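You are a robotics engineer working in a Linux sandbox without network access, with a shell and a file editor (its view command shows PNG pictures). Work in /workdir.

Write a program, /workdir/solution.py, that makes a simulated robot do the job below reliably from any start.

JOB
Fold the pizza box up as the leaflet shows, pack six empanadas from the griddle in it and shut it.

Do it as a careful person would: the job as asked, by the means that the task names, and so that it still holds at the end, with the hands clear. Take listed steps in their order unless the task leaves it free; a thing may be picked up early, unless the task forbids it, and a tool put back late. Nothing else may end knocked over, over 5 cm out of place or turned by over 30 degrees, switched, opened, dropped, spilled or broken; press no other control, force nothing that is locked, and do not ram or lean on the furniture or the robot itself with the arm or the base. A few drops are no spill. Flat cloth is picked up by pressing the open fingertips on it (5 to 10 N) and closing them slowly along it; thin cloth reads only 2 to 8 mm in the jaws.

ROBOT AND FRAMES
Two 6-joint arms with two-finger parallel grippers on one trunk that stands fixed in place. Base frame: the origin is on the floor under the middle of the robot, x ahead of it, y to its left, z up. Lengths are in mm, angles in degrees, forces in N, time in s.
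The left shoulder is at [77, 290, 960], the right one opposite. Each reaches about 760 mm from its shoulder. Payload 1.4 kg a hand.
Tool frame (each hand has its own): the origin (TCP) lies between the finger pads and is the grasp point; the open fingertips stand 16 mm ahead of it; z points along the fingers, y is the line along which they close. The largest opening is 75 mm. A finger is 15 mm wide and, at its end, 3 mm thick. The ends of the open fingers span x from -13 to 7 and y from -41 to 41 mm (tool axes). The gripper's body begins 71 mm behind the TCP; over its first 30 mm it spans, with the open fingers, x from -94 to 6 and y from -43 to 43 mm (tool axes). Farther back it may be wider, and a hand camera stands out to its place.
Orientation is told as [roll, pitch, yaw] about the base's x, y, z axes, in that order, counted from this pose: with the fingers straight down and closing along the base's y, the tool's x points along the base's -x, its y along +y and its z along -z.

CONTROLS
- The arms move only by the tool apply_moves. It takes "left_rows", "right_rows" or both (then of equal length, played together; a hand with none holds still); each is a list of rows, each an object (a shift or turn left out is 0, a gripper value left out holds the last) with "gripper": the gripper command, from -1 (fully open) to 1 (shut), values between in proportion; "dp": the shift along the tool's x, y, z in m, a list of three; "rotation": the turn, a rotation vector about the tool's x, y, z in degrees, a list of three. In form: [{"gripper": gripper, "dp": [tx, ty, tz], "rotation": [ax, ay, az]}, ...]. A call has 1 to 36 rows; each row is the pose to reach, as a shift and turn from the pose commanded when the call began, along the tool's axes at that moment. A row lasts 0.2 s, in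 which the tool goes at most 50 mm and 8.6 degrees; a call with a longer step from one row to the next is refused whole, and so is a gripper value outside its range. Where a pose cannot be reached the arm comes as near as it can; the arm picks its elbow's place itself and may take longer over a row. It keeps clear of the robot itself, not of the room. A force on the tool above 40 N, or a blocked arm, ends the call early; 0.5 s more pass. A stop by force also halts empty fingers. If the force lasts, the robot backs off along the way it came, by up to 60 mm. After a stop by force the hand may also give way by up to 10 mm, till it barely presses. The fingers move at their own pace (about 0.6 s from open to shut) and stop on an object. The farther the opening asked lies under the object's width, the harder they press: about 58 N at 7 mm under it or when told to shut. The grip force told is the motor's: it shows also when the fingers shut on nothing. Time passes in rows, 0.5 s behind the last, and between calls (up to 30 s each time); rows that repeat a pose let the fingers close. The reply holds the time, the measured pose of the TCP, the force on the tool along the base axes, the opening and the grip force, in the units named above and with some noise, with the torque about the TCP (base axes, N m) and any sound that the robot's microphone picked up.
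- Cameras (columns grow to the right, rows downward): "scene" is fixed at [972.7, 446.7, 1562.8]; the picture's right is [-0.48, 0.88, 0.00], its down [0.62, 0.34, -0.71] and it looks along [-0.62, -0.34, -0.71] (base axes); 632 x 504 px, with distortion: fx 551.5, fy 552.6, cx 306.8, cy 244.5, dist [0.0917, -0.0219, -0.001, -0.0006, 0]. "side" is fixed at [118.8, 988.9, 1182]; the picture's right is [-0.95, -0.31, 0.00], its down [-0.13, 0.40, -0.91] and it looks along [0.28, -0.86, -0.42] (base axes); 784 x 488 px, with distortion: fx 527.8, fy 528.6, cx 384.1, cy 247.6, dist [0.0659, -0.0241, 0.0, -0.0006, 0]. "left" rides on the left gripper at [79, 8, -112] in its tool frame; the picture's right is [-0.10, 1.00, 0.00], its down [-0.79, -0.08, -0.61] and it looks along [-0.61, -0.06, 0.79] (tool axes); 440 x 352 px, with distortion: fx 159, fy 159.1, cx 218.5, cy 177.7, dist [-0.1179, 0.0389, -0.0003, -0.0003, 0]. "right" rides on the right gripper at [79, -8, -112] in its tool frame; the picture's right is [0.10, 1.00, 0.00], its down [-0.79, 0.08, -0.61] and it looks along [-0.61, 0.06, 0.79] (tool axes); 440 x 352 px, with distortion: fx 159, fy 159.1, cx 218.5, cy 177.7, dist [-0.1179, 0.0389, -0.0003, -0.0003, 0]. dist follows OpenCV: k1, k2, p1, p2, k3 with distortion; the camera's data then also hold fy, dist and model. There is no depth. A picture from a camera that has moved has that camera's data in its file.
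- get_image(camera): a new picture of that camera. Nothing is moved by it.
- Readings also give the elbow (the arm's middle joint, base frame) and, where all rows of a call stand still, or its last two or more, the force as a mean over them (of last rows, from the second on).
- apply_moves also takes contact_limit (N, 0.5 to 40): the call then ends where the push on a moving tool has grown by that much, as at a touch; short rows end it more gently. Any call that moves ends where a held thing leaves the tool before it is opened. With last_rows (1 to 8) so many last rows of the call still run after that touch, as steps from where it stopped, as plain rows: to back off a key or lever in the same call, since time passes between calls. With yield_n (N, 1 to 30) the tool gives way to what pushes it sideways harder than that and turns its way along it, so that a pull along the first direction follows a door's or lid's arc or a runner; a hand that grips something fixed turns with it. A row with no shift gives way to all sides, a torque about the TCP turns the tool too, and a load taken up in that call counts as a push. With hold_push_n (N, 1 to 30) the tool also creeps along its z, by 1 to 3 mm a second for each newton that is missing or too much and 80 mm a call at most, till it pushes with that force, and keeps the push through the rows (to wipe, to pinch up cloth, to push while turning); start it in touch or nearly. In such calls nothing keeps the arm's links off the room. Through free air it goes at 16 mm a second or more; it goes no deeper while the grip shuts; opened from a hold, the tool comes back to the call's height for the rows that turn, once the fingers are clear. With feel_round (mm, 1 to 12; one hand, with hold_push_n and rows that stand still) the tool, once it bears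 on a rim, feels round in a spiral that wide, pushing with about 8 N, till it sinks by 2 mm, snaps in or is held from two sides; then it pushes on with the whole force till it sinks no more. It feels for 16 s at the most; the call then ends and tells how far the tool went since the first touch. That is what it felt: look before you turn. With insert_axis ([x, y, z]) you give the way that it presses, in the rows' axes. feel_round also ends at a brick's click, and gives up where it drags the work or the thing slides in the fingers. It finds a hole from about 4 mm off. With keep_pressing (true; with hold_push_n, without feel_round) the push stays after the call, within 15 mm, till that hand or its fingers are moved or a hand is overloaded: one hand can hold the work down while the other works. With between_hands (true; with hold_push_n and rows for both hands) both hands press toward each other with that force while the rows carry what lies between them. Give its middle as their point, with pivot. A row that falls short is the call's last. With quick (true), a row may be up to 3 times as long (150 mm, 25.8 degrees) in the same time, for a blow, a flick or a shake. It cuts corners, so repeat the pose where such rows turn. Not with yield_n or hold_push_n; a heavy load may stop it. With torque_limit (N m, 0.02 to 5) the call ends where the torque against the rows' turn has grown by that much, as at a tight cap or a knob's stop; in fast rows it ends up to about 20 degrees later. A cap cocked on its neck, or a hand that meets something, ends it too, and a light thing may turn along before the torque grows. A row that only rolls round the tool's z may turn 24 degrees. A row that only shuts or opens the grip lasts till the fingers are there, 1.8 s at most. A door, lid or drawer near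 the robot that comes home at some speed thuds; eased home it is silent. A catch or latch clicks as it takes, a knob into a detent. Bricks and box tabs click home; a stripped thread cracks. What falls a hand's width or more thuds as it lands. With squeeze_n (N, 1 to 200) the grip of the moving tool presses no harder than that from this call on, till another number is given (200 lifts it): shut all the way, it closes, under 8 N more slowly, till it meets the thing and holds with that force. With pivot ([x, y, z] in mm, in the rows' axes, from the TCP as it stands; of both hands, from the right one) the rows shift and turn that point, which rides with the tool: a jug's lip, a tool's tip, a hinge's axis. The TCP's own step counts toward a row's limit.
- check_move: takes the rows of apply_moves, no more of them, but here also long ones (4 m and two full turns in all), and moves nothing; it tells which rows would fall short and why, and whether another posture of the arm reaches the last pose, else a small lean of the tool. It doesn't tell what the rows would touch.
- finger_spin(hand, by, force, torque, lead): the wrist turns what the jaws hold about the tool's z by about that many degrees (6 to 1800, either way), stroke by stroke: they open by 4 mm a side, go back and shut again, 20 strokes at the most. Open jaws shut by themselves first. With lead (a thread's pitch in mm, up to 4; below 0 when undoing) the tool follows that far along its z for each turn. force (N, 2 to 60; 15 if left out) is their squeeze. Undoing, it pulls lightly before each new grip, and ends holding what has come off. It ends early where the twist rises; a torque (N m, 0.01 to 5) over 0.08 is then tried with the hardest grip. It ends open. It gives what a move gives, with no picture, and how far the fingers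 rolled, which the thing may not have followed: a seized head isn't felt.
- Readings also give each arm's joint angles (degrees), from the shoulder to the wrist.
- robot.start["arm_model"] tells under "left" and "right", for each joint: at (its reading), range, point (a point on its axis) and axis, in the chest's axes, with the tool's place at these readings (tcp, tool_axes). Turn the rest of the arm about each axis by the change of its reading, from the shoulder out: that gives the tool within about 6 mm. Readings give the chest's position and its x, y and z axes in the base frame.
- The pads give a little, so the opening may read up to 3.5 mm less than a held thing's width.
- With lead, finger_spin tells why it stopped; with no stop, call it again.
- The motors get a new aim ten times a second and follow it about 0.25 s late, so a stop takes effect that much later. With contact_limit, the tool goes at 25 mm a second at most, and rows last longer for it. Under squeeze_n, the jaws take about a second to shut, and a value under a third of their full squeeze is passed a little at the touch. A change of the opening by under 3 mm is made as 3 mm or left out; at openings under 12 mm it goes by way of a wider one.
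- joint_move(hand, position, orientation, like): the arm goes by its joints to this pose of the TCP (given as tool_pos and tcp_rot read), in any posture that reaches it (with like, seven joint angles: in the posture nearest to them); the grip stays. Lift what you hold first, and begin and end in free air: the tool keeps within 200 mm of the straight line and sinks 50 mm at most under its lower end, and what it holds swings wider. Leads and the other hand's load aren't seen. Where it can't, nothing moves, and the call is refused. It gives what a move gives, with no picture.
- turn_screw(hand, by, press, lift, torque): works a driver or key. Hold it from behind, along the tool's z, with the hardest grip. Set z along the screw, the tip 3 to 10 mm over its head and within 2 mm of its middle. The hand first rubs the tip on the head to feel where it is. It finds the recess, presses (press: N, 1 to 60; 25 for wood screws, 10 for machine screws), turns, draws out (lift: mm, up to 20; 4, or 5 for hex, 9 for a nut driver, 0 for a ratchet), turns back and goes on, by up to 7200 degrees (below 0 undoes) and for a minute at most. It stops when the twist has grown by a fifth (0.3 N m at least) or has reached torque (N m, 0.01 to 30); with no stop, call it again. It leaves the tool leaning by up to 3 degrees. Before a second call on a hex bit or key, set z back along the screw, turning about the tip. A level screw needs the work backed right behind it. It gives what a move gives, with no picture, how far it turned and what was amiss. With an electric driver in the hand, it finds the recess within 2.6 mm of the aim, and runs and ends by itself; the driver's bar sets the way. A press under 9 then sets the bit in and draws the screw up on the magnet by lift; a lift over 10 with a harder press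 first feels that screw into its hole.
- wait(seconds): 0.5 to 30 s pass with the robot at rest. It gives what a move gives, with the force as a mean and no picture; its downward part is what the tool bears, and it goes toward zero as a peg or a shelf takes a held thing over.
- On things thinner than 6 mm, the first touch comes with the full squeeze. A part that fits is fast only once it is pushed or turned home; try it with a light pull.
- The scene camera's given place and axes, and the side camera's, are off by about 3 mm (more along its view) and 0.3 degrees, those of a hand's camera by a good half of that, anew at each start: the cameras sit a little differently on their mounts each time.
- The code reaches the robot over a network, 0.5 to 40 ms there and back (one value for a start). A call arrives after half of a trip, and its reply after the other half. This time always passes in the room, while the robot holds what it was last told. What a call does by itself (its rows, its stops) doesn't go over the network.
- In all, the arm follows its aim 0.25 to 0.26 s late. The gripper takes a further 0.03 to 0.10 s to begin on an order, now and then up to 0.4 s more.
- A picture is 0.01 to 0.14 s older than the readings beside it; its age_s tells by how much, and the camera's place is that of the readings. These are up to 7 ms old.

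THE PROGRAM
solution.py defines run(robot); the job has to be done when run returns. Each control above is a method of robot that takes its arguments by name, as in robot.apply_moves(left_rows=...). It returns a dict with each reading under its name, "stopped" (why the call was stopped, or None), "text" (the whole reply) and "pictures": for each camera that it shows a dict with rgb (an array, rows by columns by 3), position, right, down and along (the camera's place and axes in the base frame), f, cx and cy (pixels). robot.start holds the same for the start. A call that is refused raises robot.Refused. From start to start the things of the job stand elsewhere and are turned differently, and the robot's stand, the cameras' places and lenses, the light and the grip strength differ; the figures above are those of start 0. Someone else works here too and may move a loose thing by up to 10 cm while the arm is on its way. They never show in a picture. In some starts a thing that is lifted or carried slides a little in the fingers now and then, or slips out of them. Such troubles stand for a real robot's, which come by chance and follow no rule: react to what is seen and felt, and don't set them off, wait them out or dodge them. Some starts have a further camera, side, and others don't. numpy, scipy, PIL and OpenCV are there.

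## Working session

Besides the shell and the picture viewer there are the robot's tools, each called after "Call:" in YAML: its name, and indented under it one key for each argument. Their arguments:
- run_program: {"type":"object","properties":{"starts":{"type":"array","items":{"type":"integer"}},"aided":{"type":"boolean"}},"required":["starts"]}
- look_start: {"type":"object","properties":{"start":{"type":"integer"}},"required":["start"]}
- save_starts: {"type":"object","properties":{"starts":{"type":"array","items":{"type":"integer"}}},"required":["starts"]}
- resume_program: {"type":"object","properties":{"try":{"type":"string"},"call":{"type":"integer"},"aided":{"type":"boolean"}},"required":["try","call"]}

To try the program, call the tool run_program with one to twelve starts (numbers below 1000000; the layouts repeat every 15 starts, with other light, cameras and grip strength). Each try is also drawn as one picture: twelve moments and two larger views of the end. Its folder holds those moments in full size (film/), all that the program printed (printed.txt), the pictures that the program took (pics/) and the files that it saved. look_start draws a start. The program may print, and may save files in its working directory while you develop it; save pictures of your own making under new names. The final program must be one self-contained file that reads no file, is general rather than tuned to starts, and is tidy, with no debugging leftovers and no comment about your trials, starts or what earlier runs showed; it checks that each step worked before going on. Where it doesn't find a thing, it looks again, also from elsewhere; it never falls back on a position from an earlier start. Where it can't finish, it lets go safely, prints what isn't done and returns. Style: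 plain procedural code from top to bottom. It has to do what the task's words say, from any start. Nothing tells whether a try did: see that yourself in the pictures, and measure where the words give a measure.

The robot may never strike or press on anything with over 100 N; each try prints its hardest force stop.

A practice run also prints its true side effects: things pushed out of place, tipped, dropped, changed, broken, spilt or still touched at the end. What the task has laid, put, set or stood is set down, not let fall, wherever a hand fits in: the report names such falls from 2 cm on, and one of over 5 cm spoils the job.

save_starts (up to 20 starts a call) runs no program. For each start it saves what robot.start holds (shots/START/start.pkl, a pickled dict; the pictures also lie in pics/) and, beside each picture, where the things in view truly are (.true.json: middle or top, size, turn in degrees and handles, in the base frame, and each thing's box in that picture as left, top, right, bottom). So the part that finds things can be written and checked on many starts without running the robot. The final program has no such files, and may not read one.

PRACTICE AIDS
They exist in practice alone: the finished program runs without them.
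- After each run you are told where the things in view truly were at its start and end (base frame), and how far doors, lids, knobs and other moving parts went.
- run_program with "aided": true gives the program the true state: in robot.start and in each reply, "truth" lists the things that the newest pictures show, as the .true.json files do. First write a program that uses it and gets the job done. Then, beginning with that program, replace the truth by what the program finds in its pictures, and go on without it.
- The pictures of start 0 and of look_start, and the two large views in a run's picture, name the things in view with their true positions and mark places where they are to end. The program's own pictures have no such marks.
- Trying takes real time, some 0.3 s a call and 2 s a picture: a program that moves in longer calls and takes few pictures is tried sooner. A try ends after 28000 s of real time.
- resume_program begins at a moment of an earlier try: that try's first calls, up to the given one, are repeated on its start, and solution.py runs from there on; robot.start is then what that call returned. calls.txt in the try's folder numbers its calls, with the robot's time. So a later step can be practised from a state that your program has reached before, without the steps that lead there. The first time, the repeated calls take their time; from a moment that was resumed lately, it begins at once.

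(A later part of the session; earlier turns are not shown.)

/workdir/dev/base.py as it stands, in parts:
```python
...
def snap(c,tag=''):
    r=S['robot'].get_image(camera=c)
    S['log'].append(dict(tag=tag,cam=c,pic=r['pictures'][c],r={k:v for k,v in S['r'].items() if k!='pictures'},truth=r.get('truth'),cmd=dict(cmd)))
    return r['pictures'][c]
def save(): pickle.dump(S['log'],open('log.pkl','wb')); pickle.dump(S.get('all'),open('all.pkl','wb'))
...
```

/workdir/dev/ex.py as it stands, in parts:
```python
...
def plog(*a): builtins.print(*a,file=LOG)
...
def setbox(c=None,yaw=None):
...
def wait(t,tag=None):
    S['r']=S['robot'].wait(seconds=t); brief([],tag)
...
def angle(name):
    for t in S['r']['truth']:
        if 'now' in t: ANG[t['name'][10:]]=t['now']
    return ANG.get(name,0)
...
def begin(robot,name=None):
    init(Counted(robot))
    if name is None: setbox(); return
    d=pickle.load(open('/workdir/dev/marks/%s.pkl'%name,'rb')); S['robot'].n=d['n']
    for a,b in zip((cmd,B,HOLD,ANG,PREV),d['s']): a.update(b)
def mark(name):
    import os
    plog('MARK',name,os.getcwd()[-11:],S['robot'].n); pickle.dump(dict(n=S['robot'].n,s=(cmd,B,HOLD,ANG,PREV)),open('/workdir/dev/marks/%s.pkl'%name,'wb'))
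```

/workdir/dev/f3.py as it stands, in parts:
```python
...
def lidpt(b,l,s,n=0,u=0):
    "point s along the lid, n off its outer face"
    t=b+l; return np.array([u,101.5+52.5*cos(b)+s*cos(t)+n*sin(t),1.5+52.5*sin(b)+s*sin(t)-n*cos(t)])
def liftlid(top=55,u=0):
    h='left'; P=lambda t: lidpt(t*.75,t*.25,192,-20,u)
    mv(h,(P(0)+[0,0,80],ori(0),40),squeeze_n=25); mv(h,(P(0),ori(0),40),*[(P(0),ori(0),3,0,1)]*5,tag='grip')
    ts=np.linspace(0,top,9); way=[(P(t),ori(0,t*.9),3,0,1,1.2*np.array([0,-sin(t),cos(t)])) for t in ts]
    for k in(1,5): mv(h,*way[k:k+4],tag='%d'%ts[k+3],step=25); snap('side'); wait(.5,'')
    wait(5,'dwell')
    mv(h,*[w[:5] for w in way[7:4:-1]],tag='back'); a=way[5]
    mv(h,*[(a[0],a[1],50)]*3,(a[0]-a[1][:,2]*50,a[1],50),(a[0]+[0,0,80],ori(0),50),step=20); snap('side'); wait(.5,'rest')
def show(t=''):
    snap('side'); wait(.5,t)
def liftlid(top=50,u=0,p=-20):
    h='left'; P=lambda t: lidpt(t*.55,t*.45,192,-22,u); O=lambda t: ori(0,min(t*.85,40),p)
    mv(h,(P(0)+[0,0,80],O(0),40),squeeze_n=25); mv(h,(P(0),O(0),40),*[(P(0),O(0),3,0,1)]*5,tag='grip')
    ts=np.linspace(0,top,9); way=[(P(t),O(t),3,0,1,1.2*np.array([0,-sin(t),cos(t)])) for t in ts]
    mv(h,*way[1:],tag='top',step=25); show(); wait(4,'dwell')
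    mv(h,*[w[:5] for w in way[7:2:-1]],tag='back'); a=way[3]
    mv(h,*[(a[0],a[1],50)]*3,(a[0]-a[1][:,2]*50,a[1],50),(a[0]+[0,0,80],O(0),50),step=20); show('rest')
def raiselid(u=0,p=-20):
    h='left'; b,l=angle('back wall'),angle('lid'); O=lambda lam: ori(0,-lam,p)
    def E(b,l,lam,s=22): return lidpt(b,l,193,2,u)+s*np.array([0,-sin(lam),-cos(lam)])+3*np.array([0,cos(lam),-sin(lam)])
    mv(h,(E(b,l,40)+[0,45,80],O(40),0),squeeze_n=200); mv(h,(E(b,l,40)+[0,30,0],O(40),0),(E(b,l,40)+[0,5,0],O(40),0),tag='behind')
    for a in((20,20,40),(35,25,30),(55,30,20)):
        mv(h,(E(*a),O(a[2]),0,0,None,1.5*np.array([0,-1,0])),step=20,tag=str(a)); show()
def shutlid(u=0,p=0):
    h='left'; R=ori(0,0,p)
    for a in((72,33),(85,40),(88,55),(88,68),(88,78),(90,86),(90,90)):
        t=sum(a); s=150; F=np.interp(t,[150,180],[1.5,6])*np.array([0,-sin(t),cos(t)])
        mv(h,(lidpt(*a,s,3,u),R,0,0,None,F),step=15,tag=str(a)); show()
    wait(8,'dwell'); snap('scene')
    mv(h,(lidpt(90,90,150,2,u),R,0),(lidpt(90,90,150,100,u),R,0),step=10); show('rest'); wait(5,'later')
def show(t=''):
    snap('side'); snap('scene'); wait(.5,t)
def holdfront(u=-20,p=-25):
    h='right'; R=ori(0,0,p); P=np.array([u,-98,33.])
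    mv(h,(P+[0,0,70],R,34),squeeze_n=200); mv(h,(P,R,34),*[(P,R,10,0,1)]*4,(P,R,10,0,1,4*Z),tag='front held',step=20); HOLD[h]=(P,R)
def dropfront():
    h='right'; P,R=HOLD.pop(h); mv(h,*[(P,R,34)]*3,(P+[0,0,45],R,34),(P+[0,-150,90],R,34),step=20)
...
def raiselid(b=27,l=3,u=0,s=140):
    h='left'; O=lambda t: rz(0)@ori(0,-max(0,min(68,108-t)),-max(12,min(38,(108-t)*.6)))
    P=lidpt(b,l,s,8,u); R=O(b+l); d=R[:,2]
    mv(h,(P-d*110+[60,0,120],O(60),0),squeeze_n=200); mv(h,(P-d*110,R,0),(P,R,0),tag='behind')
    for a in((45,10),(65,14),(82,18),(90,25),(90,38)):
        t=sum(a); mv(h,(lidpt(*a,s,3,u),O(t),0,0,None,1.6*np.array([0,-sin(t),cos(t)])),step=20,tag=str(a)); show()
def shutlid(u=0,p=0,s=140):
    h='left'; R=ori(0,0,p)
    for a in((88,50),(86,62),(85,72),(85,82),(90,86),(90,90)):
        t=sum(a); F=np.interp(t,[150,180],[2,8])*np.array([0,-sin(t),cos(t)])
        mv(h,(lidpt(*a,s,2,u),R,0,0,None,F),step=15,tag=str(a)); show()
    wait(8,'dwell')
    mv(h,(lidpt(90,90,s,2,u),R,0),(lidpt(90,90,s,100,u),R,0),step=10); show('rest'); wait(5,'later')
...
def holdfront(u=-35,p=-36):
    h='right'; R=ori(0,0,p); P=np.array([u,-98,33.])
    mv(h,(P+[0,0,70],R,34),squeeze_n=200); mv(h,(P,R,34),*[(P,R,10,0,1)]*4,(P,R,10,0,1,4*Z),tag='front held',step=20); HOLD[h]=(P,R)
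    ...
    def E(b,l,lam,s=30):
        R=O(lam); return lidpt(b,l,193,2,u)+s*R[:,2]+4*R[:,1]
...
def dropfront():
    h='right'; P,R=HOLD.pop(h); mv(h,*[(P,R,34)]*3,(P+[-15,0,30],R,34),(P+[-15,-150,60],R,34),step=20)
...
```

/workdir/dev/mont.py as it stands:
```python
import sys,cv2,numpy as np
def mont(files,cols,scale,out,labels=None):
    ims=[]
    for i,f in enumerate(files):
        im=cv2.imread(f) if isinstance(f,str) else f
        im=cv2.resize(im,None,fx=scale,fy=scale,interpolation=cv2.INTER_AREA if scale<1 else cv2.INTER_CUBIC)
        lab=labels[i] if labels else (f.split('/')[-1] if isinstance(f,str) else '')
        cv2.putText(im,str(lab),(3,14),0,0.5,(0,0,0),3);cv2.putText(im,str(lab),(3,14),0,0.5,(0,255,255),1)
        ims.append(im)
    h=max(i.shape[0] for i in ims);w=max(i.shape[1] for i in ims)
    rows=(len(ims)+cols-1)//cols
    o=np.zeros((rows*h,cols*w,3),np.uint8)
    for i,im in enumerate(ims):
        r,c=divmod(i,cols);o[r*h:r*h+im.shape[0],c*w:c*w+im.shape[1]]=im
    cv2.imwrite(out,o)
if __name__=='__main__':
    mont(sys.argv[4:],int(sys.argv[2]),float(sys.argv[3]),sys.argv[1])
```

```bash
cd /workdir && sed -n 1,22p dev/fold.py; echo ...; grep -n "^def " dev/fold.py dev/front.py; awk '/^def crack4/,/^def grab\(/' dev/fold.py | head -60
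```

```text
from ex import *
Z=np.array([0,0,-1.])
def G(w): return 1-w/37.5
sin=lambda a: np.sin(np.radians(a)); cos=lambda a: np.cos(np.radians(a))
def shift(h,at,d,psi=0):
    at=np.array([*at,3.]); d=np.array([*d,0.]); R=ori(psi); n=d/np.linalg.norm(d)
    mv(h,(at+[0,0,70],R,75),(at+[0,0,10],R,75),(at,R,75,0,None,8*Z),step=15)
    mv(h,(at+d,R,75,0,None,8*Z+5*n),step=10)
    mv(h,(at+d,R,75,0,None,8*Z),(at+d+[0,0,70],R,75),step=15); snap(h); wait(.5); setbox()
class Flap:
    def __init__(s,h,hinge,psi,name,L,pitch=0,flip=1):
        s.h,s.name,s.L=h,name,L; s.e=np.array([*hinge,0.]); s.d=rz(psi)@[0,1,0]; s.o=flip
        s.O=lambda a: ori(psi,a,pitch)@rz(0 if flip>0 else 180); s.zt=6*abs(sin(pitch))
    def P(s,x,z): return s.e+x*s.d+[0,0,z+s.zt]
def crack(f,D=22,sq=16,top=24,turn=5):
    h,O,o,L=f.h,f.O,f.o,f.L; x=L*cos(angle(f.name))+4
    mv(h,(f.P(x-75,70),O(0),75,-o),squeeze_n=sq)
    mv(h,(f.P(x-75,14),O(-2.3),75,-o),(f.P(x-75,2),O(-2.3),75,-o,None,D*Z,2*Z),step=12)
    mv(h,(f.P(x-75,2),O(-2.3),70,-o,0.0,D*Z,2*Z),tag='close')
    w=S['r'][h+'_gripper_width']
    mv(h,(f.P(x-75,2),O(top),w-2,-o,0.,D*Z),turn=turn,tag='crack')
    mv(h,(f.P(x-75,2),O(top),75,-o,None,5*Z),(f.P(x-75,8),O(0),75,-o),(f.P(x-75,70),O(0),75,-o),turn=8); snap(h); wait(.5,'rest'); setbox()
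...
dev/fold.py:3:def G(w): return 1-w/37.5
dev/fold.py:5:def shift(h,at,d,psi=0):
dev/fold.py:15:def crack(f,D=22,sq=16,top=24,turn=5):
dev/fold.py:23:def grab(f,sq=30,al=42):
dev/fold.py:41:def foldup(f,goal=80):
dev/fold.py:47:def lean(h,tip,psi=None,least=0,room=22):
dev/fold.py:56:def hold(h,uv,F=22,least=0):
dev/fold.py:59:def letgo(h,up=90):
dev/fold.py:61:def arcfold(f,top=172,k=0.005):
dev/fold.py:75:def foldup(f,top=172,k=0.005):
dev/fold.py:81:def crack2(f,a=8,D=16,F2=4,sq=11,top=33,turn=7):
dev/fold.py:93:def lift1(f,mode,P=8,lead=5,top=40,steps=(8,16,24,32,40)):
dev/fold.py:107:def crack3(f,D=16,F2=6,top=36,n=5,aend=8):
dev/fold.py:120:def tipnow(h,f):
dev/fold.py:122:def crack4(f,D=18,Fi=4,sq=13,top=36,turn=3,a=16):
dev/fold.py:135:def foldup(f,top=140,k=0.005):
dev/fold.py:143:def reachout(R,d,up):
dev/fold.py:145:def ear(h,su,sv,R,top=140,r=40,zt=24):
dev/fold.py:156:def recover(h,g=-1):
dev/fold.py:158:def foldup(f,top=140,k=0.005):
dev/fold.py:165:def grab2(f,al=0,D=6,sq=45):
dev/fold.py:179:def foldup(f,al=45):
dev/front.py:2:def outside(P0,R,org,axes,ext,mh):
dev/front.py:7:def ear2(h,su,sv,R,top=135,r=38,zt=26):
dev/front.py:19:def place(h,x,y,yaw,at=(0,20),D=8):
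dev/front.py:28:def leanR(h,tip,t,psi):
dev/front.py:30:def hold2(h,uv,t,psi,F=20,w=0):
dev/front.py:33:def letgo2(h,up=90):
dev/front.py:35:def crack5(f,D=18,Fi=4,sq=13,top=36,turn=3,a=16,t0=None,stage=99,dw=0):
dev/front.py:53:def track(h,ws,tag=None,gain=.8,cap=9,reset=False,**kw):
dev/front.py:61:def FP(x,z,u): return np.array([u,-101.5+x,z])
dev/front.py:62:def plough(u=-10,lam=35,p=-15):
dev/front.py:69:def chain(t1,phi,r):
dev/front.py:72:def roll(u=-10,p=-25):
dev/front.py:83:def push(t1,phi,r,k=5.):
dev/front.py:87:def roll(u=-10,p=-32,r=33):
dev/front.py:105:def plough(u=-10,lam=35,p=-15,top=120):
dev/front.py:117:def roll(u=-10,p=-32,r=28):
dev/front.py:133:def plough(u=-15,lam=35,p=-15,p2=-30,top=108):
dev/front.py:146:def track(h,ws,tag=None,gain=.8,cap=11,reset=False,**kw):
dev/front.py:153:def roll(u=-10,p=-32,r=27,F=5):
dev/front.py:169:def plough(u=-15,lam=35,p=-15,p2=-30,top=110):
dev/front.py:184:def raisewall(u=-10,p=-30,lam=45):
dev/front.py:193:def roll(u=-10,p=-32,r=27):
dev/front.py:209:def bend(f,top=145,F=7,dw=9,r=36):
def crack4(f,D=18,Fi=4,sq=13,top=36,turn=3,a=16):
    h,O,o,L=f.h,f.O,f.o,f.L; t0=angle(f.name); plog('--- crack4',f.name,D,Fi,sq,top,turn,a)
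    x0=L*cos(t0); w=min(75,a+x0+7); r0=-np.degrees(3/w); P=f.P(x0+7-w,3)
    mv(h,(P+[0,0,67],O(0),w,-o),squeeze_n=sq)
    mv(h,(P+[0,0,10],O(r0),w,-o),(P,O(r0),w,-o,None,3*Z,3*Z),step=12,tag='land')
    P=tipnow(h,-o)
    mv(h,(P,O(r0),w,-o,None,D*Z,3*Z-2*f.d),(P,O(r0),w-7,-o,1,D*Z,3*Z-Fi*f.d),tag='close')
    w=S['r'][h+'_gripper_width']; P=tipnow(h,-o); a=w-x0; way=[]
    for t in np.arange(turn,top+1,turn)*1.0:
        dx,dz=a+L*cos(max(t,t0)),L*sin(t)
        way.append((P,O(r0+np.degrees(np.arctan2(dz,dx))),np.hypot(dx,dz),-o,1,D*Z,-Fi*f.d))
    mv(h,*way,turn=8.5,tag='crack'); R=way[-1][1]
    mv(h,(P,R,75,-o,None,5*Z),(P-8*f.d+[0,0,6],O(15),75,-o),(P-8*f.d+[0,0,67],O(0),75,-o),turn=8); snap(h); wait(.5,'rest'); setbox()
def foldup(f,top=140,k=0.005):
    plog('=====',f.name)
    for i in range(4):
        if angle(f.name)>9: break
        crack4(f,top=36)
    arcfold(f,top,k)
SS=np.linspace(0,66,23)
FING=np.array([[x,y*np.interp(s,[0,16,71],[3,7,22])*(1 if x>0 else .6),-s] for s in SS for x in(6,np.interp(s,[0,16,44,66],[-6,-20,-50,-94])) for y in(-1,1)])
def reachout(R,d,up):
    P=FING@R.T; return (P[P[:,2]<up]@d).max()
def ear(h,su,sv,R,top=140,r=40,zt=24):
    nm=('right' if su>0 else 'left'); sg=angle(nm+' side'); name=nm+(' back ear' if sv>0 else ' front ear'); plog('=====',name,sg)
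    e=np.array([su*cos(sg),0,sin(sg)]); n=np.array([-su*sin(sg),0,cos(sg)]); v=np.array([0,sv,0.]); H=np.array([su*101.5,sv*98.2,1.5])+zt*e
    def T(t,gap=0):
        m=sin(t)*v-cos(t)*n; return H+r*(cos(t)*v+sin(t)*n)+m*(1.5+gap+reachout(R,-m,50-zt))
    m=lambda t: sin(t)*v-cos(t)*n
    t0=angle(name)
    mv(h,(T(t0,10)+[0,0,60],R,0),squeeze_n=200); mv(h,(T(t0,10),R,0),tag='in')
    ts=np.linspace(t0,top,15); way=[(T(t),R,0,0,None,-m(t)*(0.5+t/100)) for t in ts]
    mv(h,*way[:8],tag='half'); mv(h,*way[8:],way[-1],tag='top'); snap(h)
    mv(h,*[(T(t,2),R,0) for t in(120,100,80)],(T(70,8),R,0),(T(70,8)+[0,0,60],R,0)); snap(h); wait(.5,'rest'); setbox()
def recover(h,g=-1):
    p,R=cmd[h]; play({h:[(p,R,g),(p,R,g),(p+[0,0,70],R,g)]},quiet=True); cmd[h]=pose(S['r'],h); snap(h); wait(.5,'recovered'); setbox()
def foldup(f,top=140,k=0.005):
    plog('=====',f.name)
    for i in range(4):
        if angle(f.name)>9: break
        try: crack4(f,top=36)
        except Far: recover(f.h)
    arcfold(f,top,k)
def grab2(f,al=0,D=6,sq=45):
    h,O,o,L=f.h,f.O,f.o,f.L; t0=angle(f.name); s=min(26,L*sin(t0)-1); plog('--- grab2',f.name,t0,s)
    X=lambda t: L*cos(t)+1.5*sin(t); Zt=lambda t: 1.5+L*sin(t)-1.5*cos(t)-s; Wd=lambda t: s*cos(t)/sin(t)+3/sin(t)
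    w0=min(75,Wd(t0)+18); low=Zt(t0)<4; r0=-2.3*low
    mv(h,(f.P(X(t0)+8,70),O(0),w0,o),squeeze_n=sq)
    mv(h,(f.P(X(t0)+8,Zt(t0)+10),O(r0),w0,o),(f.P(X(t0)+8,Zt(t0)),O(r0),w0,o,None,low*3*Z),step=15,tag='in')
    ts=np.degrees(np.arctan2(s,np.linspace(s/np.tan(np.radians(t0)),0,11)))
    way=[(f.P(X(t),Zt(t)),O(0),Wd(t),o,G(Wd(t)-3) if t<89 else 1,(D if low else 2)*Z) for t in ts]
    mv(h,*way[:6],tag='th%.0f'%ts[5]); mv(h,*way[6:],way[-1],tag='th90')
    r=L-s; T=lambda t,r=r: f.P(r*cos(t)+1.5*sin(t),1.5+r*sin(t)-1.5*cos(t))
    if al:
        way=[(T(90+a),O(a),3,o,1,3*Z) for a in np.linspace(0,al,8)]
        mv(h,*way[1:],tag='rolled',turn=8); mv(h,*way[-2::-1],tag='back',turn=8)
    mv(h,(f.P(10,r),O(0),60),(f.P(12,r),O(0),60),(f.P(20,75),O(0),60),step=20); snap(h); wait(.5,'rest'); setbox()
def foldup(f,al=45):
    plog('=====',f.name)
    for i in range(7):
```

```bash
cd /workdir && sed -n 1,34p dev/front.py; sed -n 146,152p dev/front.py; sed -n 209,215p dev/front.py; grep -n "^FL" -A6 dev/fold.py; ls runs/073_start6 runs/075_start6; cat runs/075_start6/log.txt | cut -c1-220 | head -60
```

```text
from fold import *
def outside(P0,R,org,axes,ext,mh):
    for s in np.arange(-25,70,1.):
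        q=(P0+s*mh+FING@R.T-org)@axes.T
        if not((q[:,0]>ext[0])&(q[:,0]<ext[1])&(q[:,1]>ext[2])&(q[:,1]<ext[3])&(q[:,2]<1.5)).any(): break
    return P0+s*mh
def ear2(h,su,sv,R,top=135,r=38,zt=26):
    nm=('right' if su>0 else 'left'); sg=angle(nm+' side'); name=nm+(' back ear' if sv>0 else ' front ear'); plog('=====',name,sg)
    e=np.array([su*cos(sg),0,sin(sg)]); n=np.array([-su*sin(sg),0,cos(sg)]); v=np.array([0,sv,0.]); H=np.array([su*101.5,sv*98.2,1.5])
    m=lambda t: sin(t)*v-cos(t)*n
    def T(t,gap=0):
        b=cos(t)*v+sin(t)*n; mh=m(t)*[1,1,0]; mh/=np.linalg.norm(mh)
        return outside(H+zt*e+r*b,R,H,np.array([e,b,m(t)]),(0,51,0,61),mh)+gap*mh
    t0=angle(name)
    mv(h,(T(t0,12)+[0,0,65],R,0),squeeze_n=200); mv(h,(T(t0,12),R,0),tag='in')
    ts=np.linspace(t0,top,15); way=[(T(t),R,0,0,None,-m(t)*(0.5+t/100)) for t in ts]
    mv(h,*way[:8],tag='half'); mv(h,*way[8:],tag="top"); wait(3)
    mv(h,*[(T(t,2),R,0) for t in(120,100,80)],(T(65,8),R,0),(T(65,8)+[0,0,65],R,0)); snap(h); wait(.5,'rest'); setbox()
def place(h,x,y,yaw,at=(0,20),D=8):
    at=np.array([*at,3.])
    for i in range(3):
        d=(np.array([x,y,740])-B['c'])@B['R']; a=yaw-np.degrees(np.arctan2(B['R'][1,0],B['R'][0,0])); plog('place',d,a)
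        if np.linalg.norm(d)<8 and abs(a)<3: break
        R=ori(0); e=d+rz(a)@at; n=(e-at)/np.linalg.norm(e-at)
        mv(h,(at+[0,0,80],R,75),(at+[0,0,10],R,75),(at,R,75,0,None,D*Z),step=20)
        mv(h,(at,R,75,0,None,D*Z+.5*D*n),(e,ori(a),75,0,None,D*Z+.5*D*n),step=8)
        p=tipnow(h,0); mv(h,(p,ori(a),75,0,None,D*Z),(p+[0,0,80],ori(a),75),step=15); snap(h); wait(.5,'placed'); setbox()
def leanR(h,tip,t,psi):
    d=B['c']+B['R']@np.array(tip,float)-[60,-300*SG[h],0]; az=np.degrees(np.arctan2(d[1],d[0])-np.arctan2(B['R'][1,0],B['R'][0,0])); return rz(az)@ry(-t)@rz(psi-az)@R0
def hold2(h,uv,t,psi,F=20,w=0):
    R=leanR(h,[*uv,3],t,psi); z=3+6*abs(R[2,0])+(w/2+1)*abs(R[2,1]); HOLD[h]=(uv,R,z,w)
    mv(h,([*uv,90],R,w),squeeze_n=200); mv(h,([*uv,z+12],R,w),([*uv,z],R,w,0,None,F*Z),step=15,tag='held')
def letgo2(h,up=90):
    uv,R,z,w=HOLD.pop(h); mv(h,([*uv,z],R,w),([*uv,up],R,w),step=20)
def track(h,ws,tag=None,gain=.8,cap=11,reset=False,**kw):
    if reset or h not in LAG: LAG[h]=np.zeros(6)
    way=[]
    for w in ws:
        a,A,g=W(h,*w); q=ik(h,*W(h,*w[:5])[:2]); d=ik(h,a,A)-q+LAG[h]; d*=min(1,cap/max(abs(d).max(),1e-6)); way.append((*fk(h,q+d),g))
    r=play({h:way},quiet=True,**kw); e=tipnow(h,w[3])-w[0]; brief([h],tag and tag+' e%s lag%s'%(e.round().astype(int),d.round().astype(int))); chk(r)
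    LAG[h]=np.clip(LAG[h]+gain*(q-ik(h,*pose(r,h))),-cap,cap); return e
def bend(f,top=145,F=7,dw=9,r=36):
    h,O,o=f.h,f.O,f.o; plog('--- bend',f.name)
    T=lambda t: f.P(r*cos(t)+1.5*sin(t),1.5+r*sin(t)-1.5*cos(t)); N=lambda t: -f.d*sin(t)-Z*cos(t)
    mv(h,(f.P(36,75),O(0),40,o)); mv(h,(f.P(36,35),O(0),40,o),step=20)
    mv(h,*[(T(t),O(0),40,o,None,N(t)*F*min(1,(t-70)/50)) for t in np.linspace(85,top,9)],tag='bent')
    wait(dw,'dwell %d'%dw)
    mv(h,*[(T(t),O(0),40,o) for t in(130,110,90)],(f.P(20,r+5),O(0),40,o),(f.P(20,80),O(0),40,o),step=15); snap(h); wait(.5,'rest'); setbox()
90:FL=dict(RS=Flap('left',(101.5,40),-90,'right side',51.8),LS=Flap('left',(-101.5,60),90,'left side',51.8,flip=-1),
91- RW=Flap('left',(97.1,255),-90,'right lid wing',44),LW=Flap('left',(-97.1,255),90,'left lid wing',44,flip=-1),LF=Flap('left',(0,346),0,'lid flap',44.3),
92- IW=Flap('right',(0,-159.3),180,'inner wall',50.2,flip=-1))
93-def lift1(f,mode,P=8,lead=5,top=40,steps=(8,16,24,32,40)):
94-    h,L=f.h,f.L; plog('--- lift1',f.name,mode,P,lead); psi=np.degrees(np.arctan2(f.d[1],f.d[0]))-90
95-    O=(lambda a: ori(psi,a)@rz(90)@np.eye(3)) if mode=='x' else f.O
96-    if mode=='x' and (O(0)[:,0]@f.d)>0: O=lambda a: ori(psi,a)@rz(-90)
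--
186:FL['IW']=Flap('left',(0,-159.3),180,'inner wall',50.2,flip=-1)
runs/073_start6:
all.pkl
calls.txt
film
film.png
log.pkl
log.txt
pics
printed.txt
solution.py

runs/075_start6:
all.pkl
calls.txt
film
film.png
log.pkl
log.txt
pics
printed.txt
solution.py
--- squeeze left lid wing 71.8
a 55.257263585461764
land: l [-125  254   30][-55 254   2] F[  2   1 -11] w75/0.1 LW=44 WT=89
87: l [-118  255   42][-54 255   2] F[  9   0 -10] w75/0.1 LW=58
108: l [-105  254   37][-55 255   2] F[  7   0 -11] w60/0.1 
129: l [-90 253  26][-56 253   2] F[  5   1 -12] w42/0.0 box=386,67,742/1/0
150: l [-81 253  19][-56 254   2] F[  2   1 -11] w31/0.0 
dwell: 
rest: box=387,68,742/0/0 FW=89
--- squeeze lid flap 84.4
a 56
land: l [  0 289   2][  0 356  36] F[  4  -1 -10] w74/0.0 
99: l [  1 290   2][  1 345  36] F[  1  -1 -10] w65/0.1 lid flap=96
120: l [  2 292   1][  1 333  27] F[ -5  -1 -11] w49/0.0 lid flap=115
141: l [  2 293   1][  1 323  20] F[ -6  -1 -12] w36/0.1 lid flap=135
162: l [  1 296   1][  1 319  12] F[ -1   0 -12] w26/0.1 lid flap=153
dwell: 
rest: lid flap=91
MARK squeezed /075_start6 393
[46.9, 0.0, 42.9, 0.4, 41.8, 0.1, 38.7, 0.1] 38.7 0.1 [0.7, -0.8, -2.0]
   (left the tool, row 3)
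[48.6, 0.0, 44.7, 0.0, 41.8, 1.6, 38.5, 0.1] 38.5 0.0 [0.4, -0.7, -5.7]
[48.6, 0.2, 44.7, 0.0, 41.1, 2.5] 41.1 2.6 [1.7, 1.1, -4.2]
[46.2, 0.0, 43.1, 0.4, 40.0, 5.0] 39.8 4.7 [-0.2, -0.8, -1.8]
[49.1, 0.0, 45.1, 0.0, 41.4, 2.3] 41.4 1.9 [7.5, 0.6, -3.6]
[46.2, 0.1, 43.3, 0.0, 40.7, 3.0] 40.7 3.4 [-2.5, -0.9, -3.3]
front held: r [ -37 -100   35][-37 -92  35] F[ 1 -1 -6] w9/57.8 box=387,71,742/0/0 IW=92 FW=90 LBE=92
MARK packed /075_start6 452
```

View /workdir/start0/pics/000_scene.png

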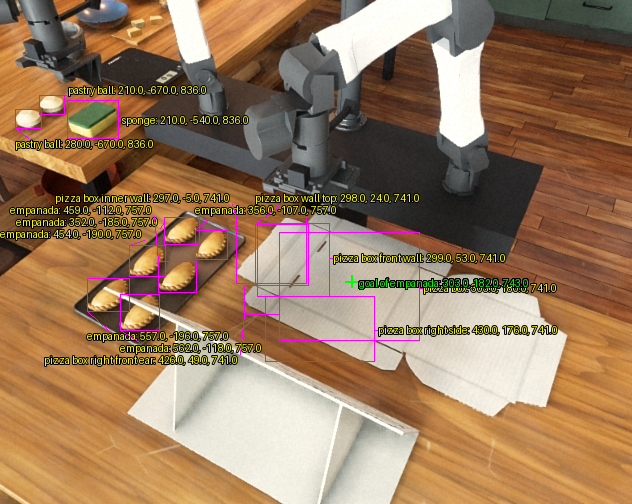

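```bash
cd /workdir && cat runs/075_start6/solution.py | head -30; cat >> dev/f3.py <<'E'
def squeeze(f,top=160,a=50,r=35,D=10,dw=6,rmax=32,sq=14):
    h,O,o,L=f.h,f.O,f.o,f.L; t0=angle(f.name); plog('--- squeeze',f.name,t0)
    def geom(t,a):
        T=np.array([r*cos(t)+1.5*sin(t)+a,r*sin(t)-1.5*cos(t)-1.5]); E=np.array([L*cos(t)+1.5*sin(t)+a,L*sin(t)-1.5*cos(t)-1.5])
        rho=min(np.degrees(np.arctan2(T[1],T[0])),rmax,max(0,t-45)*.7); c=np.array([cos(rho),sin(rho)])
        return rho,max(E@c,T@c)
    P=f.P(-a,3); rho=5
    mv(h,(P+[0,0,67],O(rho),75,-o),squeeze_n=sq)
    mv(h,(P+[0,0,10],O(rho),75,-o),(P-[0,0,1],O(rho),75,-o),(P-[0,0,1],O(rho),75,-o,None,D*Z),step=15,tag='land')
    way=[]
    for t in np.linspace(t0,top,16):
        rho,w=geom(t,a); N=-f.d*sin(t)-Z*cos(t); F=N*5*min(1,(t-t0)/30)
        way.append((P,O(rho),min(w,75),-o,None,D*Z-F*[1,1,0],F))
    for k in range(0,16,8): mv(h,*way[k:k+8],tag='%d'%np.linspace(t0,top,16)[k+7],turn=8.5)
    wait(dw,'dwell')
    mv(h,*[(*w[:5],D*Z) for w in way[-2:4:-2]],(P,O(20),75,-o,None,D*Z),(P,O(20),75,-o),(P+[0,0,75],O(10),75,-o),turn=8.5); snap(h); wait(.5,'rest'); setbox()
E
cat > solution.py <<'E'
import sys; sys.path.insert(0,'/workdir/dev')
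from f3 import *
def run(robot):
    begin(robot,'ears')
    try:
        squeeze(FL['LW'],top=165); squeeze(FL['RW'],top=165); squeeze(FL['LF'],top=172,a=52)
        show('all'); mark('squeezed')
        holdfront(); liftlid(u=30); raiselid(b=8); mark('upright'); dropfront(); shutlid()
    except Far: pass
    save()
E
./dry
```

```text
import sys; sys.path.insert(0,'/workdir/dev')
from f3 import *
def run(robot):
    begin(robot,'ears'); h='left'
    try:
        mv(h,([-97,250,110],ori(-90),60)); squeeze(FL['LW'],top=150); mv(h,([0,300,110],ori(-45),60)); squeeze(FL['LF'],top=162); mv(h,([0,300,200],ori(0),40));  mark('squeezed')
        E=sorted([dict(centre=[x,y,757],yaw=a) for x,y,a in((358,-203,-6),(460,-205,5),(359,-125,3),(563,-207,-3),(462,-127,-4),(565,-129,4))],key=lambda e:e['centre'][0])
        for e,uv in zip(E,[(u,v) for v in(52,2,-48) for u in(43,-43)]): pack1(e,uv)
        holdfront(); mark('packed')
    except Far: pass
    save()
dry end: later: 
```

Call:
resume_program:
  try: "073_start6"
  call: 368
  aided: true

```text
start 6: the program ran to its end; ended at 793 s after 98 calls; force stops 0; side effects: wj box lid is still touched; picture: runs/078_start6/film.png
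truly, at the start (base frame, mm): pizza box middle [408.0, 156.0, 741.0], turned 8.0 degrees; empanada middle [358.0, -203.0, 757.0], turned -6.0 degrees; pizza box inside top [408.0, 158.0, 743.0], turned 8.0 degrees; empanada middle [460.0, -205.0, 757.0], turned 5.0 degrees; empanada middle [359.0, -125.0, 757.0], turned 3.0 degrees; empanada middle [563.0, -207.0, 757.0], turned -3.0 degrees; empanada middle [462.0, -127.0, 757.0], turned -4.0 degrees; empanada middle [565.0, -129.0, 757.0], turned 4.0 degrees; pizza box left side middle [283.0, 138.0, 741.0], turned to 0.0 degrees (shut 90.0, open 0.0); pizza box left front ear middle [301.0, 12.0, 741.0], turned to -0.0 degrees (shut 90.0, open 0.0); pizza box front wall middle [427.0, 30.0, 741.0], turned to -0.0 degrees (shut 90.0, open 0.0); pizza box wall top middle [431.0, 2.0, 741.0], turned to -0.0 degrees (shut 90.0, open 0.0); pizza box inner wall middle [435.0, -27.0, 741.0], turned to 0.0 degrees (shut 90.0, open 0.0); pizza box left back ear middle [265.0, 263.0, 741.0], turned to 0.0 degrees (shut 90.0, open 0.0); pizza box back wall middle [390.0, 282.0, 741.0], turned to -0.0 degrees (shut 90.0, open 0.0); griddle middle [461.0, -168.0, 745.0], turned -91.0 degrees
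truly, at the end (base frame, mm): pizza box middle [381.0, 22.0, 742.0], turned -1.0 degrees; empanada middle [358.0, -203.0, 757.0], turned -6.0 degrees; pizza box inside top [381.0, 24.0, 743.0], turned -1.0 degrees; empanada middle [460.0, -205.0, 757.0], turned 5.0 degrees; empanada middle [359.0, -125.0, 757.0], turned 3.0 degrees; empanada middle [563.0, -208.0, 757.0], turned -3.0 degrees; empanada middle [462.0, -127.0, 757.0], turned -4.0 degrees; empanada middle [565.0, -130.0, 757.0], turned 4.0 degrees; pizza box lid middle [381.0, 60.0, 856.0], turned to 58.2 degrees (shut 90.0, open 0.0); pizza box lid flap middle [380.0, -26.0, 904.0], turned to 91.2 degrees (shut 90.0, open 0.0); pizza box right lid wing middle [477.0, 42.0, 843.0], turned to 92.0 degrees (shut 90.0, open 0.0); pizza box wall top middle [379.0, -77.0, 793.0], turned to 88.0 degrees (shut 90.0, open 0.0); pizza box front wall middle [378.0, -80.0, 767.0], turned to 89.4 degrees (shut 90.0, open 0.0); pizza box left lid wing middle [284.0, 46.0, 843.0], turned to 90.0 degrees (shut 90.0, open 0.0); pizza box inner wall middle [379.0, -73.0, 768.0], turned to 91.2 degrees (shut 90.0, open 0.0); pizza box right side middle [482.0, 20.0, 767.0], turned to 89.2 degrees (shut 90.0, open 0.0)
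truly, parts that move: pizza box left side turns from 90 (shut) to 0 (open) degrees: 0 at the start, 0 to 89.7 on the way, 89.6 at the end; pizza box left front ear turns from 90 (shut) to 0 (open) degrees: -0 at the start, -0 to -0 on the way, -0 at the end; pizza box front wall turns from 90 (shut) to 0 (open) degrees: -0 at the start, -0 to 90.5 on the way, 89.4 at the end; pizza box wall top turns from 90 (shut) to 0 (open) degrees: -0 at the start, -0 to 89.5 on the way, 88 at the end; pizza box inner wall turns from 90 (shut) to 0 (open) degrees: 0 at the start, 0 to 91.7 on the way, 91.2 at the end; pizza box left back ear turns from 90 (shut) to 0 (open) degrees: 0 at the start, 0 to 95.3 on the way, 95.2 at the end; pizza box back wall turns from 90 (shut) to 0 (open) degrees: -0 at the start, -0.1 to 90.7 on the way, 90.6 at the end; pizza box lid flap turns from 90 (shut) to 0 (open) degrees: 84.4 at the start, 84.4 to 165.5 on the way, 91.2 at the end
```

```bash
cd /workdir && ./lg 60 200; ls runs/078_start6/pics | tail -30 | tr '\n' ' '
```

```text
/workdir/runs/078_start6/
--- squeeze left lid wing 71.8
land: l [-123  255    9][-48 255   2] F[ -1   0 -10] w75/0.0 WT=89
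115: l [-93 255  29][-51 255   2] F[  3   0 -12] w50/0.1 LW=107
165: l [-73 254  12][-57 255   2] F[ -2   0 -12] w20/0.1 LW=153
dwell: 
rest: LW=90 FW=89
--- squeeze right lid wing 84.9
land: l [ 45 252   1][120 253   7] F[  2   1 -10] w75/0.1 
122: l [ 47 252   0][ 84 252  23] F[ -6   0 -11] w43/0.0 box=387,67,742/0/0 RW=116
165: l [ 49 251   0][ 66 251   9] F[  1   0 -10] w19/0.1 box=386,66,742/1/0 RW=155
dwell: 
rest: box=385,67,742/1/0 RW=92
--- squeeze lid flap 84.4
land: l [  3 296   2][  3 370   9] F[ -4   0 -10] w75/0.0 
125: l [  4 297   1][  3 335  25] F[  2  -4 -12] w45/0.1 lid flap=115
172: l [  4 301   1][  4 319   7] F[ -4   0 -12] w18/0.1 lid flap=166
dwell: lid flap=165
rest: box=385,66,742/1/0 lid flap=98
all: 
MARK squeezed /078_start6 395
front held: r [ -36 -104   36][-36 -95  36] F[ 3  5 -7] w9/57.7 IW=92 FW=90
grip: l [ 30 344  25] F[ 4  3 -1] w2/24.8 lid flap=91
top: l [ 31 207 231] F[-3  5 -1] w2/25.0 box=385,70,746/1/2 lid flap=84 WT=90 IW=91 LID=13
: 
dwell: LID=12
back: l [ 30 304 144] F[-4  3 -1] w2/25.2 box=385,70,743/1/1 lid flap=91 WT=89 IW=92 LID=2
rest: 
behind: l [ 46 340  15] F[ 2  2 -1] w0/41.8 box=385,69,743/1/1 LID=-2
(25, 5, 55, 35): l [ 50 298 102] F[-1 -6  0] w0/41.4 box=385,69,742/1/1 LID=2
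: 
(45, 10, 48, 45): l [ 54 221 169] F[-1  0  1] w0/41.2 box=385,69,743/1/1 LID=9
: 
(65, 14, 35, 55): l [ 32 151 188] F[3 2 1] w0/41.9 LID=10
: 
(82, 18, 20, 60): l [ 31  85 193] F[2 0 1] w0/41.9 
: 
(90, 25, 8, 60): l [ 31  48 183] F[ 3 -4  1] w0/41.7 LID=23
: 
MARK upright /078_start6 431
(90, 38): l [ 30  14 165] F[ 1 -2  0] w0/41.6 box=382,25,742/-3/0 LID=22 WT=88 FW=89 IW=91 BW=91 RBE=97
: box=382,24,742/-3/0
(88, 50): l [ 29   0 150] F[ 4 -4  0] w0/42.0 box=381,23,742/-2/0 LID=31
: box=381,23,741/-2/0
(86, 62): l [ 29 -14 128] F[-4  3 -3] w0/41.4 LID=44
: box=381,23,742/-2/0
(85, 72): l [ 29 -27 109] F[-8  6 -5] w0/42.1 box=381,23,741/-2/0 LID=57
: 
(85, 82): l [ 29 -37  81] F[-9  8 -5] w0/41.8 LID=74
: 
(90, 86): l [ 29 -38  76] F[ -5   3 -12] w0/41.3 LID=76
: 
(90, 90): l [ 29 -38  76] F[ -7   6 -17] w0/41.6 
: 
dwell: 
rest: box=381,22,742/-1/0 LID=58
later: 
503_scene.json 503_scene.png 506_side.json 506_side.png 507_scene.json 507_scene.png 510_side.json 510_side.png 511_scene.json 511_scene.png 514_side.json 514_side.png 515_scene.json 515_scene.png 518_side.json 518_side.png 519_scene.json 519_scene.png 522_side.json 522_side.png 523_scene.json 523_scene.png 526_side.json 526_side.png 527_scene.json 527_scene.png 531_side.json 531_side.png 532_scene.json 532_scene.png 
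```

```bash
cd /workdir && P=runs/078_start6/pics; python3 dev/mont.py /tmp/m.png 2 1 $P/518_side.png $P/527_scene.png $P/526_side.png $P/532_scene.png
```

```text
(no output)
```

View /tmp/m.png

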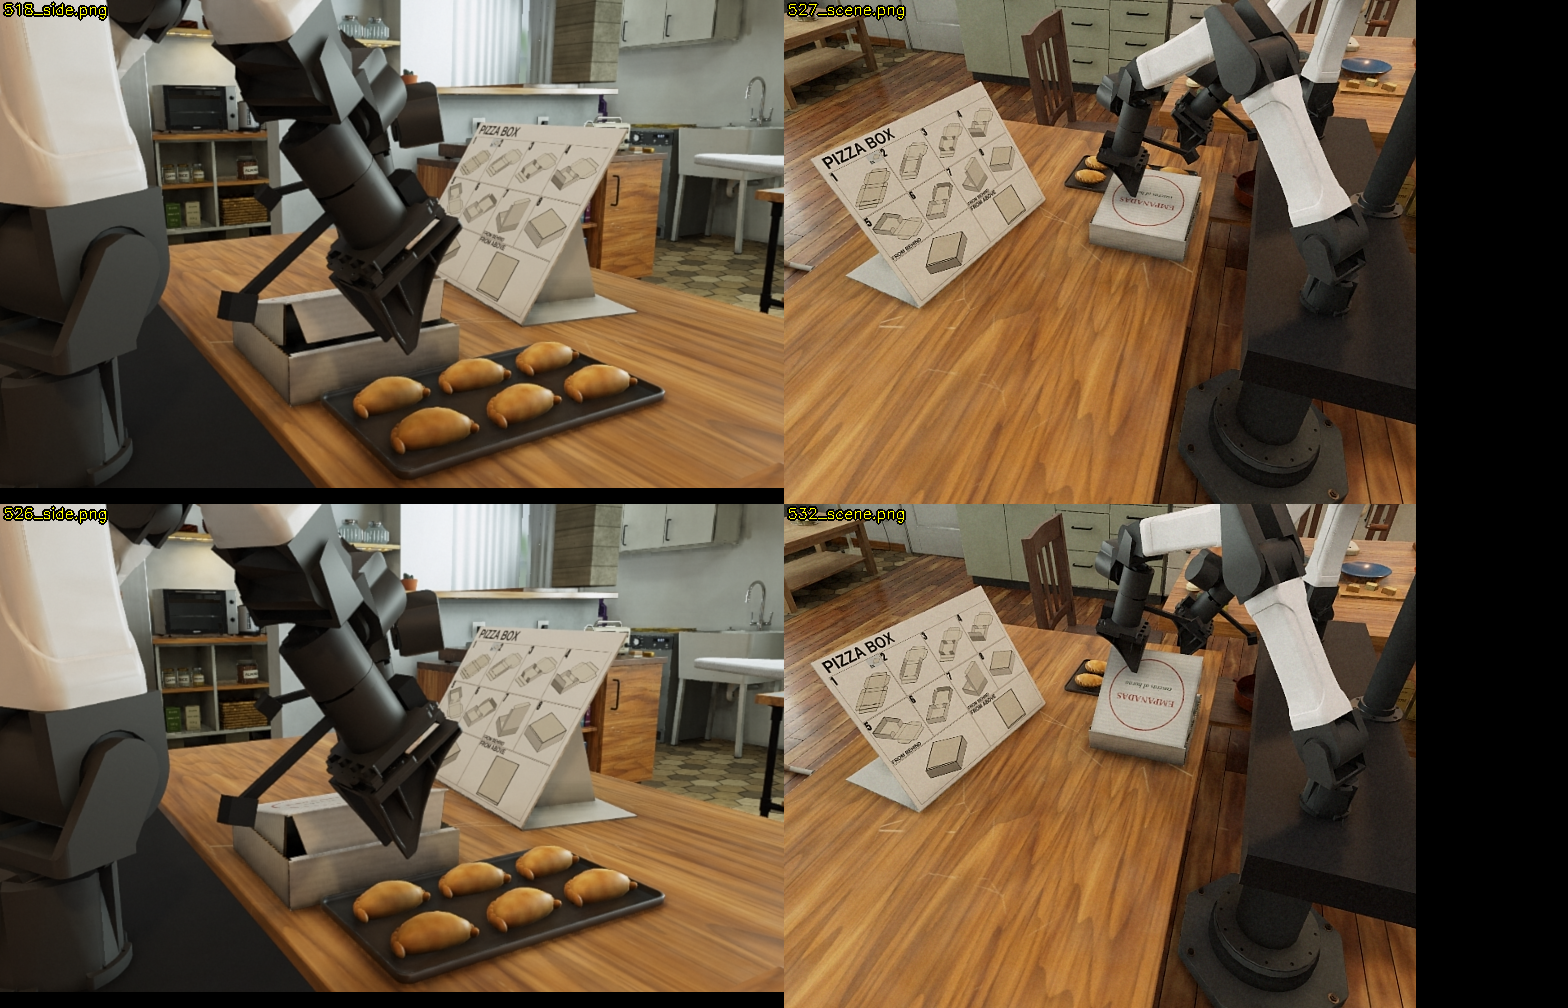

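```bash
cd /workdir && cat >> dev/f3.py <<'E'
def liftlid(top=50,u=30,p=-25):
    h='left'; P=lambda t: lidpt(t*.85,t*.15,189,-22,u); O=lambda t: ori(0,min(10+t,58),p)
    mv(h,(P(0)+[0,0,80],O(0),40),squeeze_n=25); mv(h,(P(0),O(0),40),*[(P(0),O(0),3,0,1)]*5,tag='grip')
    ts=np.linspace(0,top,9); way=[(P(t),O(t),3,0,1,1.2*np.array([0,-sin(t),cos(t)])+2*min(1,t/15)*np.array([0,cos(t),sin(t)])) for t in ts]
    mv(h,*way[1:],tag='top',step=25); wait(5,'dwell')
    mv(h,*[w[:5] for w in way[7:3:-1]],tag='back'); a=way[4]
    mv(h,*[(a[0],a[1],50)]*3,(a[0]-a[1][:,2]*50,a[1],50),(a[0]+[0,0,80],O(0),50),step=20); show('rest')
def stopfront(u=-50):
    h='right'; P,R=HOLD.pop(h); mv(h,*[(P,R,34)]*3,(P+[-15,0,30],R,34),(P+[-15,-40,40],R,0),step=20)
    R=ori(0,30,-25); mv(h,([u,-125,25],R,0),([u,-106,22],R,0),step=15,tag='stop')
def shutlid(u=30,p=-12,s=140):
    h='left'; R=ori(0,0,p)
    for a in((90,25),(90,38),(90,52),(90,66),(90,74),(90,82),(90,90)):
        t=sum(a); F=np.interp(t,[150,180],[2,6])*np.array([0,-sin(t),cos(t)])
        mv(h,(lidpt(*a,s,2,u),R,0,0,None,F),step=15,tag=str(a))
        if t>160: show()
    mv(h,(lidpt(90,90,s,2,u),R,0,0,None,15*Z),tag='hard')
    wait(8,'dwell'); mv('right',([-50,-170,60],ori(0,30,-25),0))
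    mv(h,(lidpt(90,90,s,2,u),R,0),(lidpt(90,90,s,100,u),R,0),step=10); show('rest'); wait(5,'later')
E
cat > solution.py <<'E'
import sys; sys.path.insert(0,'/workdir/dev')
from f3 import *
def run(robot):
    begin(robot,'squeezed')
    try:
        holdfront(); liftlid(); raiselid(b=8); wait(4)
        mv('left',(lidpt(70,5,140,4,30),ori(0,-20,-20),0),tag='relax'); stopfront(); mark('upright'); shutlid()
    except Far: pass
    save()
E
./dry
```

```text
dry end: later: 
```

Call:
resume_program:
  try: "078_start6"
  call: 395
  aided: true

```text
start 6: the program ran to its end; ended at 800 s after 61 calls; force stops 0; side effects: wj box lid is still touched; picture: runs/079_start6/film.png
truly, at the start (base frame, mm): pizza box middle [408.0, 156.0, 741.0], turned 8.0 degrees; empanada middle [358.0, -203.0, 757.0], turned -6.0 degrees; pizza box inside top [408.0, 158.0, 743.0], turned 8.0 degrees; empanada middle [460.0, -205.0, 757.0], turned 5.0 degrees; empanada middle [359.0, -125.0, 757.0], turned 3.0 degrees; empanada middle [563.0, -207.0, 757.0], turned -3.0 degrees; empanada middle [462.0, -127.0, 757.0], turned -4.0 degrees; empanada middle [565.0, -129.0, 757.0], turned 4.0 degrees; pizza box left side middle [283.0, 138.0, 741.0], turned to 0.0 degrees (shut 90.0, open 0.0); pizza box left front ear middle [301.0, 12.0, 741.0], turned to -0.0 degrees (shut 90.0, open 0.0); pizza box front wall middle [427.0, 30.0, 741.0], turned to -0.0 degrees (shut 90.0, open 0.0); pizza box wall top middle [431.0, 2.0, 741.0], turned to -0.0 degrees (shut 90.0, open 0.0); pizza box inner wall middle [435.0, -27.0, 741.0], turned to 0.0 degrees (shut 90.0, open 0.0); pizza box left back ear middle [265.0, 263.0, 741.0], turned to 0.0 degrees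 (shut 90.0, open 0.0); pizza box back wall middle [390.0, 282.0, 741.0], turned to -0.0 degrees (shut 90.0, open 0.0); griddle middle [461.0, -168.0, 745.0], turned -91.0 degrees
truly, at the end (base frame, mm): pizza box middle [395.0, 56.0, 741.0], turned -7.0 degrees; empanada middle [358.0, -203.0, 757.0], turned -6.0 degrees; pizza box inside top [396.0, 58.0, 743.0], turned -7.0 degrees; empanada middle [460.0, -205.0, 757.0], turned 5.0 degrees; empanada middle [359.0, -125.0, 757.0], turned 3.0 degrees; empanada middle [563.0, -207.0, 757.0], turned -3.0 degrees; empanada middle [462.0, -127.0, 757.0], turned -4.0 degrees; empanada middle [565.0, -129.0, 757.0], turned 4.0 degrees; pizza box lid flap middle [389.0, -3.0, 884.0], turned to 98.0 degrees (shut 90.0, open 0.0); pizza box lid middle [399.0, 85.0, 847.0], turned to 62.4 degrees (shut 90.0, open 0.0); pizza box wall top middle [384.0, -42.0, 793.0], turned to 88.0 degrees (shut 90.0, open 0.0); pizza box front wall middle [384.0, -45.0, 767.0], turned to 89.4 degrees (shut 90.0, open 0.0); pizza box inner wall middle [385.0, -38.0, 768.0], turned to 91.2 degrees (shut 90.0, open 0.0); pizza box right lid wing middle [493.0, 59.0, 833.0], turned to 92.0 degrees (shut 90.0, open 0.0); pizza box left lid wing middle [301.0, 81.0, 833.0], turned to 90.0 degrees (shut 90.0, open 0.0); griddle middle [461.0, -168.0, 745.0], turned -91.0 degrees
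truly, parts that move: pizza box left side turns from 90 (shut) to 0 (open) degrees: 0 at the start, 0 to 89.7 on the way, 89.6 at the end; pizza box left front ear turns from 90 (shut) to 0 (open) degrees: -0 at the start, -0 to -0 on the way, -0 at the end; pizza box front wall turns from 90 (shut) to 0 (open) degrees: -0 at the start, -0 to 90.5 on the way, 89.4 at the end; pizza box wall top turns from 90 (shut) to 0 (open) degrees: -0 at the start, -0 to 89.6 on the way, 88 at the end; pizza box inner wall turns from 90 (shut) to 0 (open) degrees: 0 at the start, 0 to 91.6 on the way, 91.2 at the end; pizza box left back ear turns from 90 (shut) to 0 (open) degrees: 0 at the start, 0 to 95.3 on the way, 95.3 at the end; pizza box back wall turns from 90 (shut) to 0 (open) degrees: -0 at the start, -0.1 to -0 on the way, -0 at the end; pizza box lid flap turns from 90 (shut) to 0 (open) degrees: 84.4 at the start, 84.4 to 165.5 on the way, 98 at the end
```

```bash
cd /workdir && ./lg 60 200 | grep -v '^: $'
```

```text
/workdir/runs/079_start6/
front held: r [ -36 -103   37][-36 -94  37] F[ 3  3 -7] w9/58.1 IW=92 FW=90
grip: l [ 30 341  24] F[ 2  2 -1] w2/24.9 box=385,67,742/1/0 lid flap=100
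top: l [ 30 248 201] F[0 0 1] w2/24.8 box=385,72,746/1/3 lid flap=98 WT=90 IW=91 LID=13
dwell: 
back: l [ 29 315 121] F[-4  2  1] w2/24.7 box=385,72,744/1/1 lid flap=103 WT=89 LID=4
rest: box=385,72,743/1/1 IW=92 lid flap=98
behind: l [ 47 340  14] F[-1 -4  1] w0/40.5 box=385,71,743/1/1 LID=-3
(25, 5, 55, 35): l [ 50 298 101] F[-2 -7  0] w0/40.7 box=386,70,743/1/1 LID=5
(45, 10, 48, 45): l [ 55 222 169] F[1 2 1] w0/40.8 box=386,70,744/1/1 LID=12
(65, 14, 35, 55): l [ 32 151 189] F[5 2 2] w0/41.1 
: LID=11
(82, 18, 20, 60): l [ 31  86 193] F[ 3 -1  1] w0/40.5 box=386,70,743/1/1 LID=10
(90, 25, 8, 60): l [ 31  48 183] F[ 7 -6  2] w0/40.4 LID=23
relax: l [ 31 160 183] F[-5  2 -1] w0/40.8 LID=13
stop: r [ -51 -108   21] F[ 2  1 -1] w0/43.9 box=386,64,742/1/0 FW=89 IW=91 WT=88
MARK upright /079_start6 432
(90, 25): l [ 34  38 181] F[-6  4 -3] w0/40.9 box=390,61,746/-2/2 LID=23
(90, 38): l [ 33  11 165] F[-13   9  -7] w0/40.2 box=394,58,744/-5/2 LID=35
(90, 52): l [ 32 -10 143] F[-3  1 -3] w0/41.0 box=396,57,742/-6/0 LID=48
(90, 66): l [ 31 -27 112] F[-4  1 -3] w0/40.1 box=396,57,741/-6/0 LID=64
(90, 74): l [ 30 -36  89] F[-1  1 -2] w0/40.4 LID=74
(90, 82): l [ 29 -38  67] F[-1  1 -2] w0/40.2 GAP32 LID=84
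: GAP32 
(90, 90): l [ 29 -36  50] F[-6  4 -5] w0/40.6 GAP29 box=395,57,741/-6/0 LID=92 RS=90
: GAP29 
hard: l [ 28 -36  49] F[ -6   4 -13] w0/40.7 GAP28 
dwell: GAP28 lid flap=99
rest: box=395,56,741/-7/0 lid flap=98 LID=62
later: 
```

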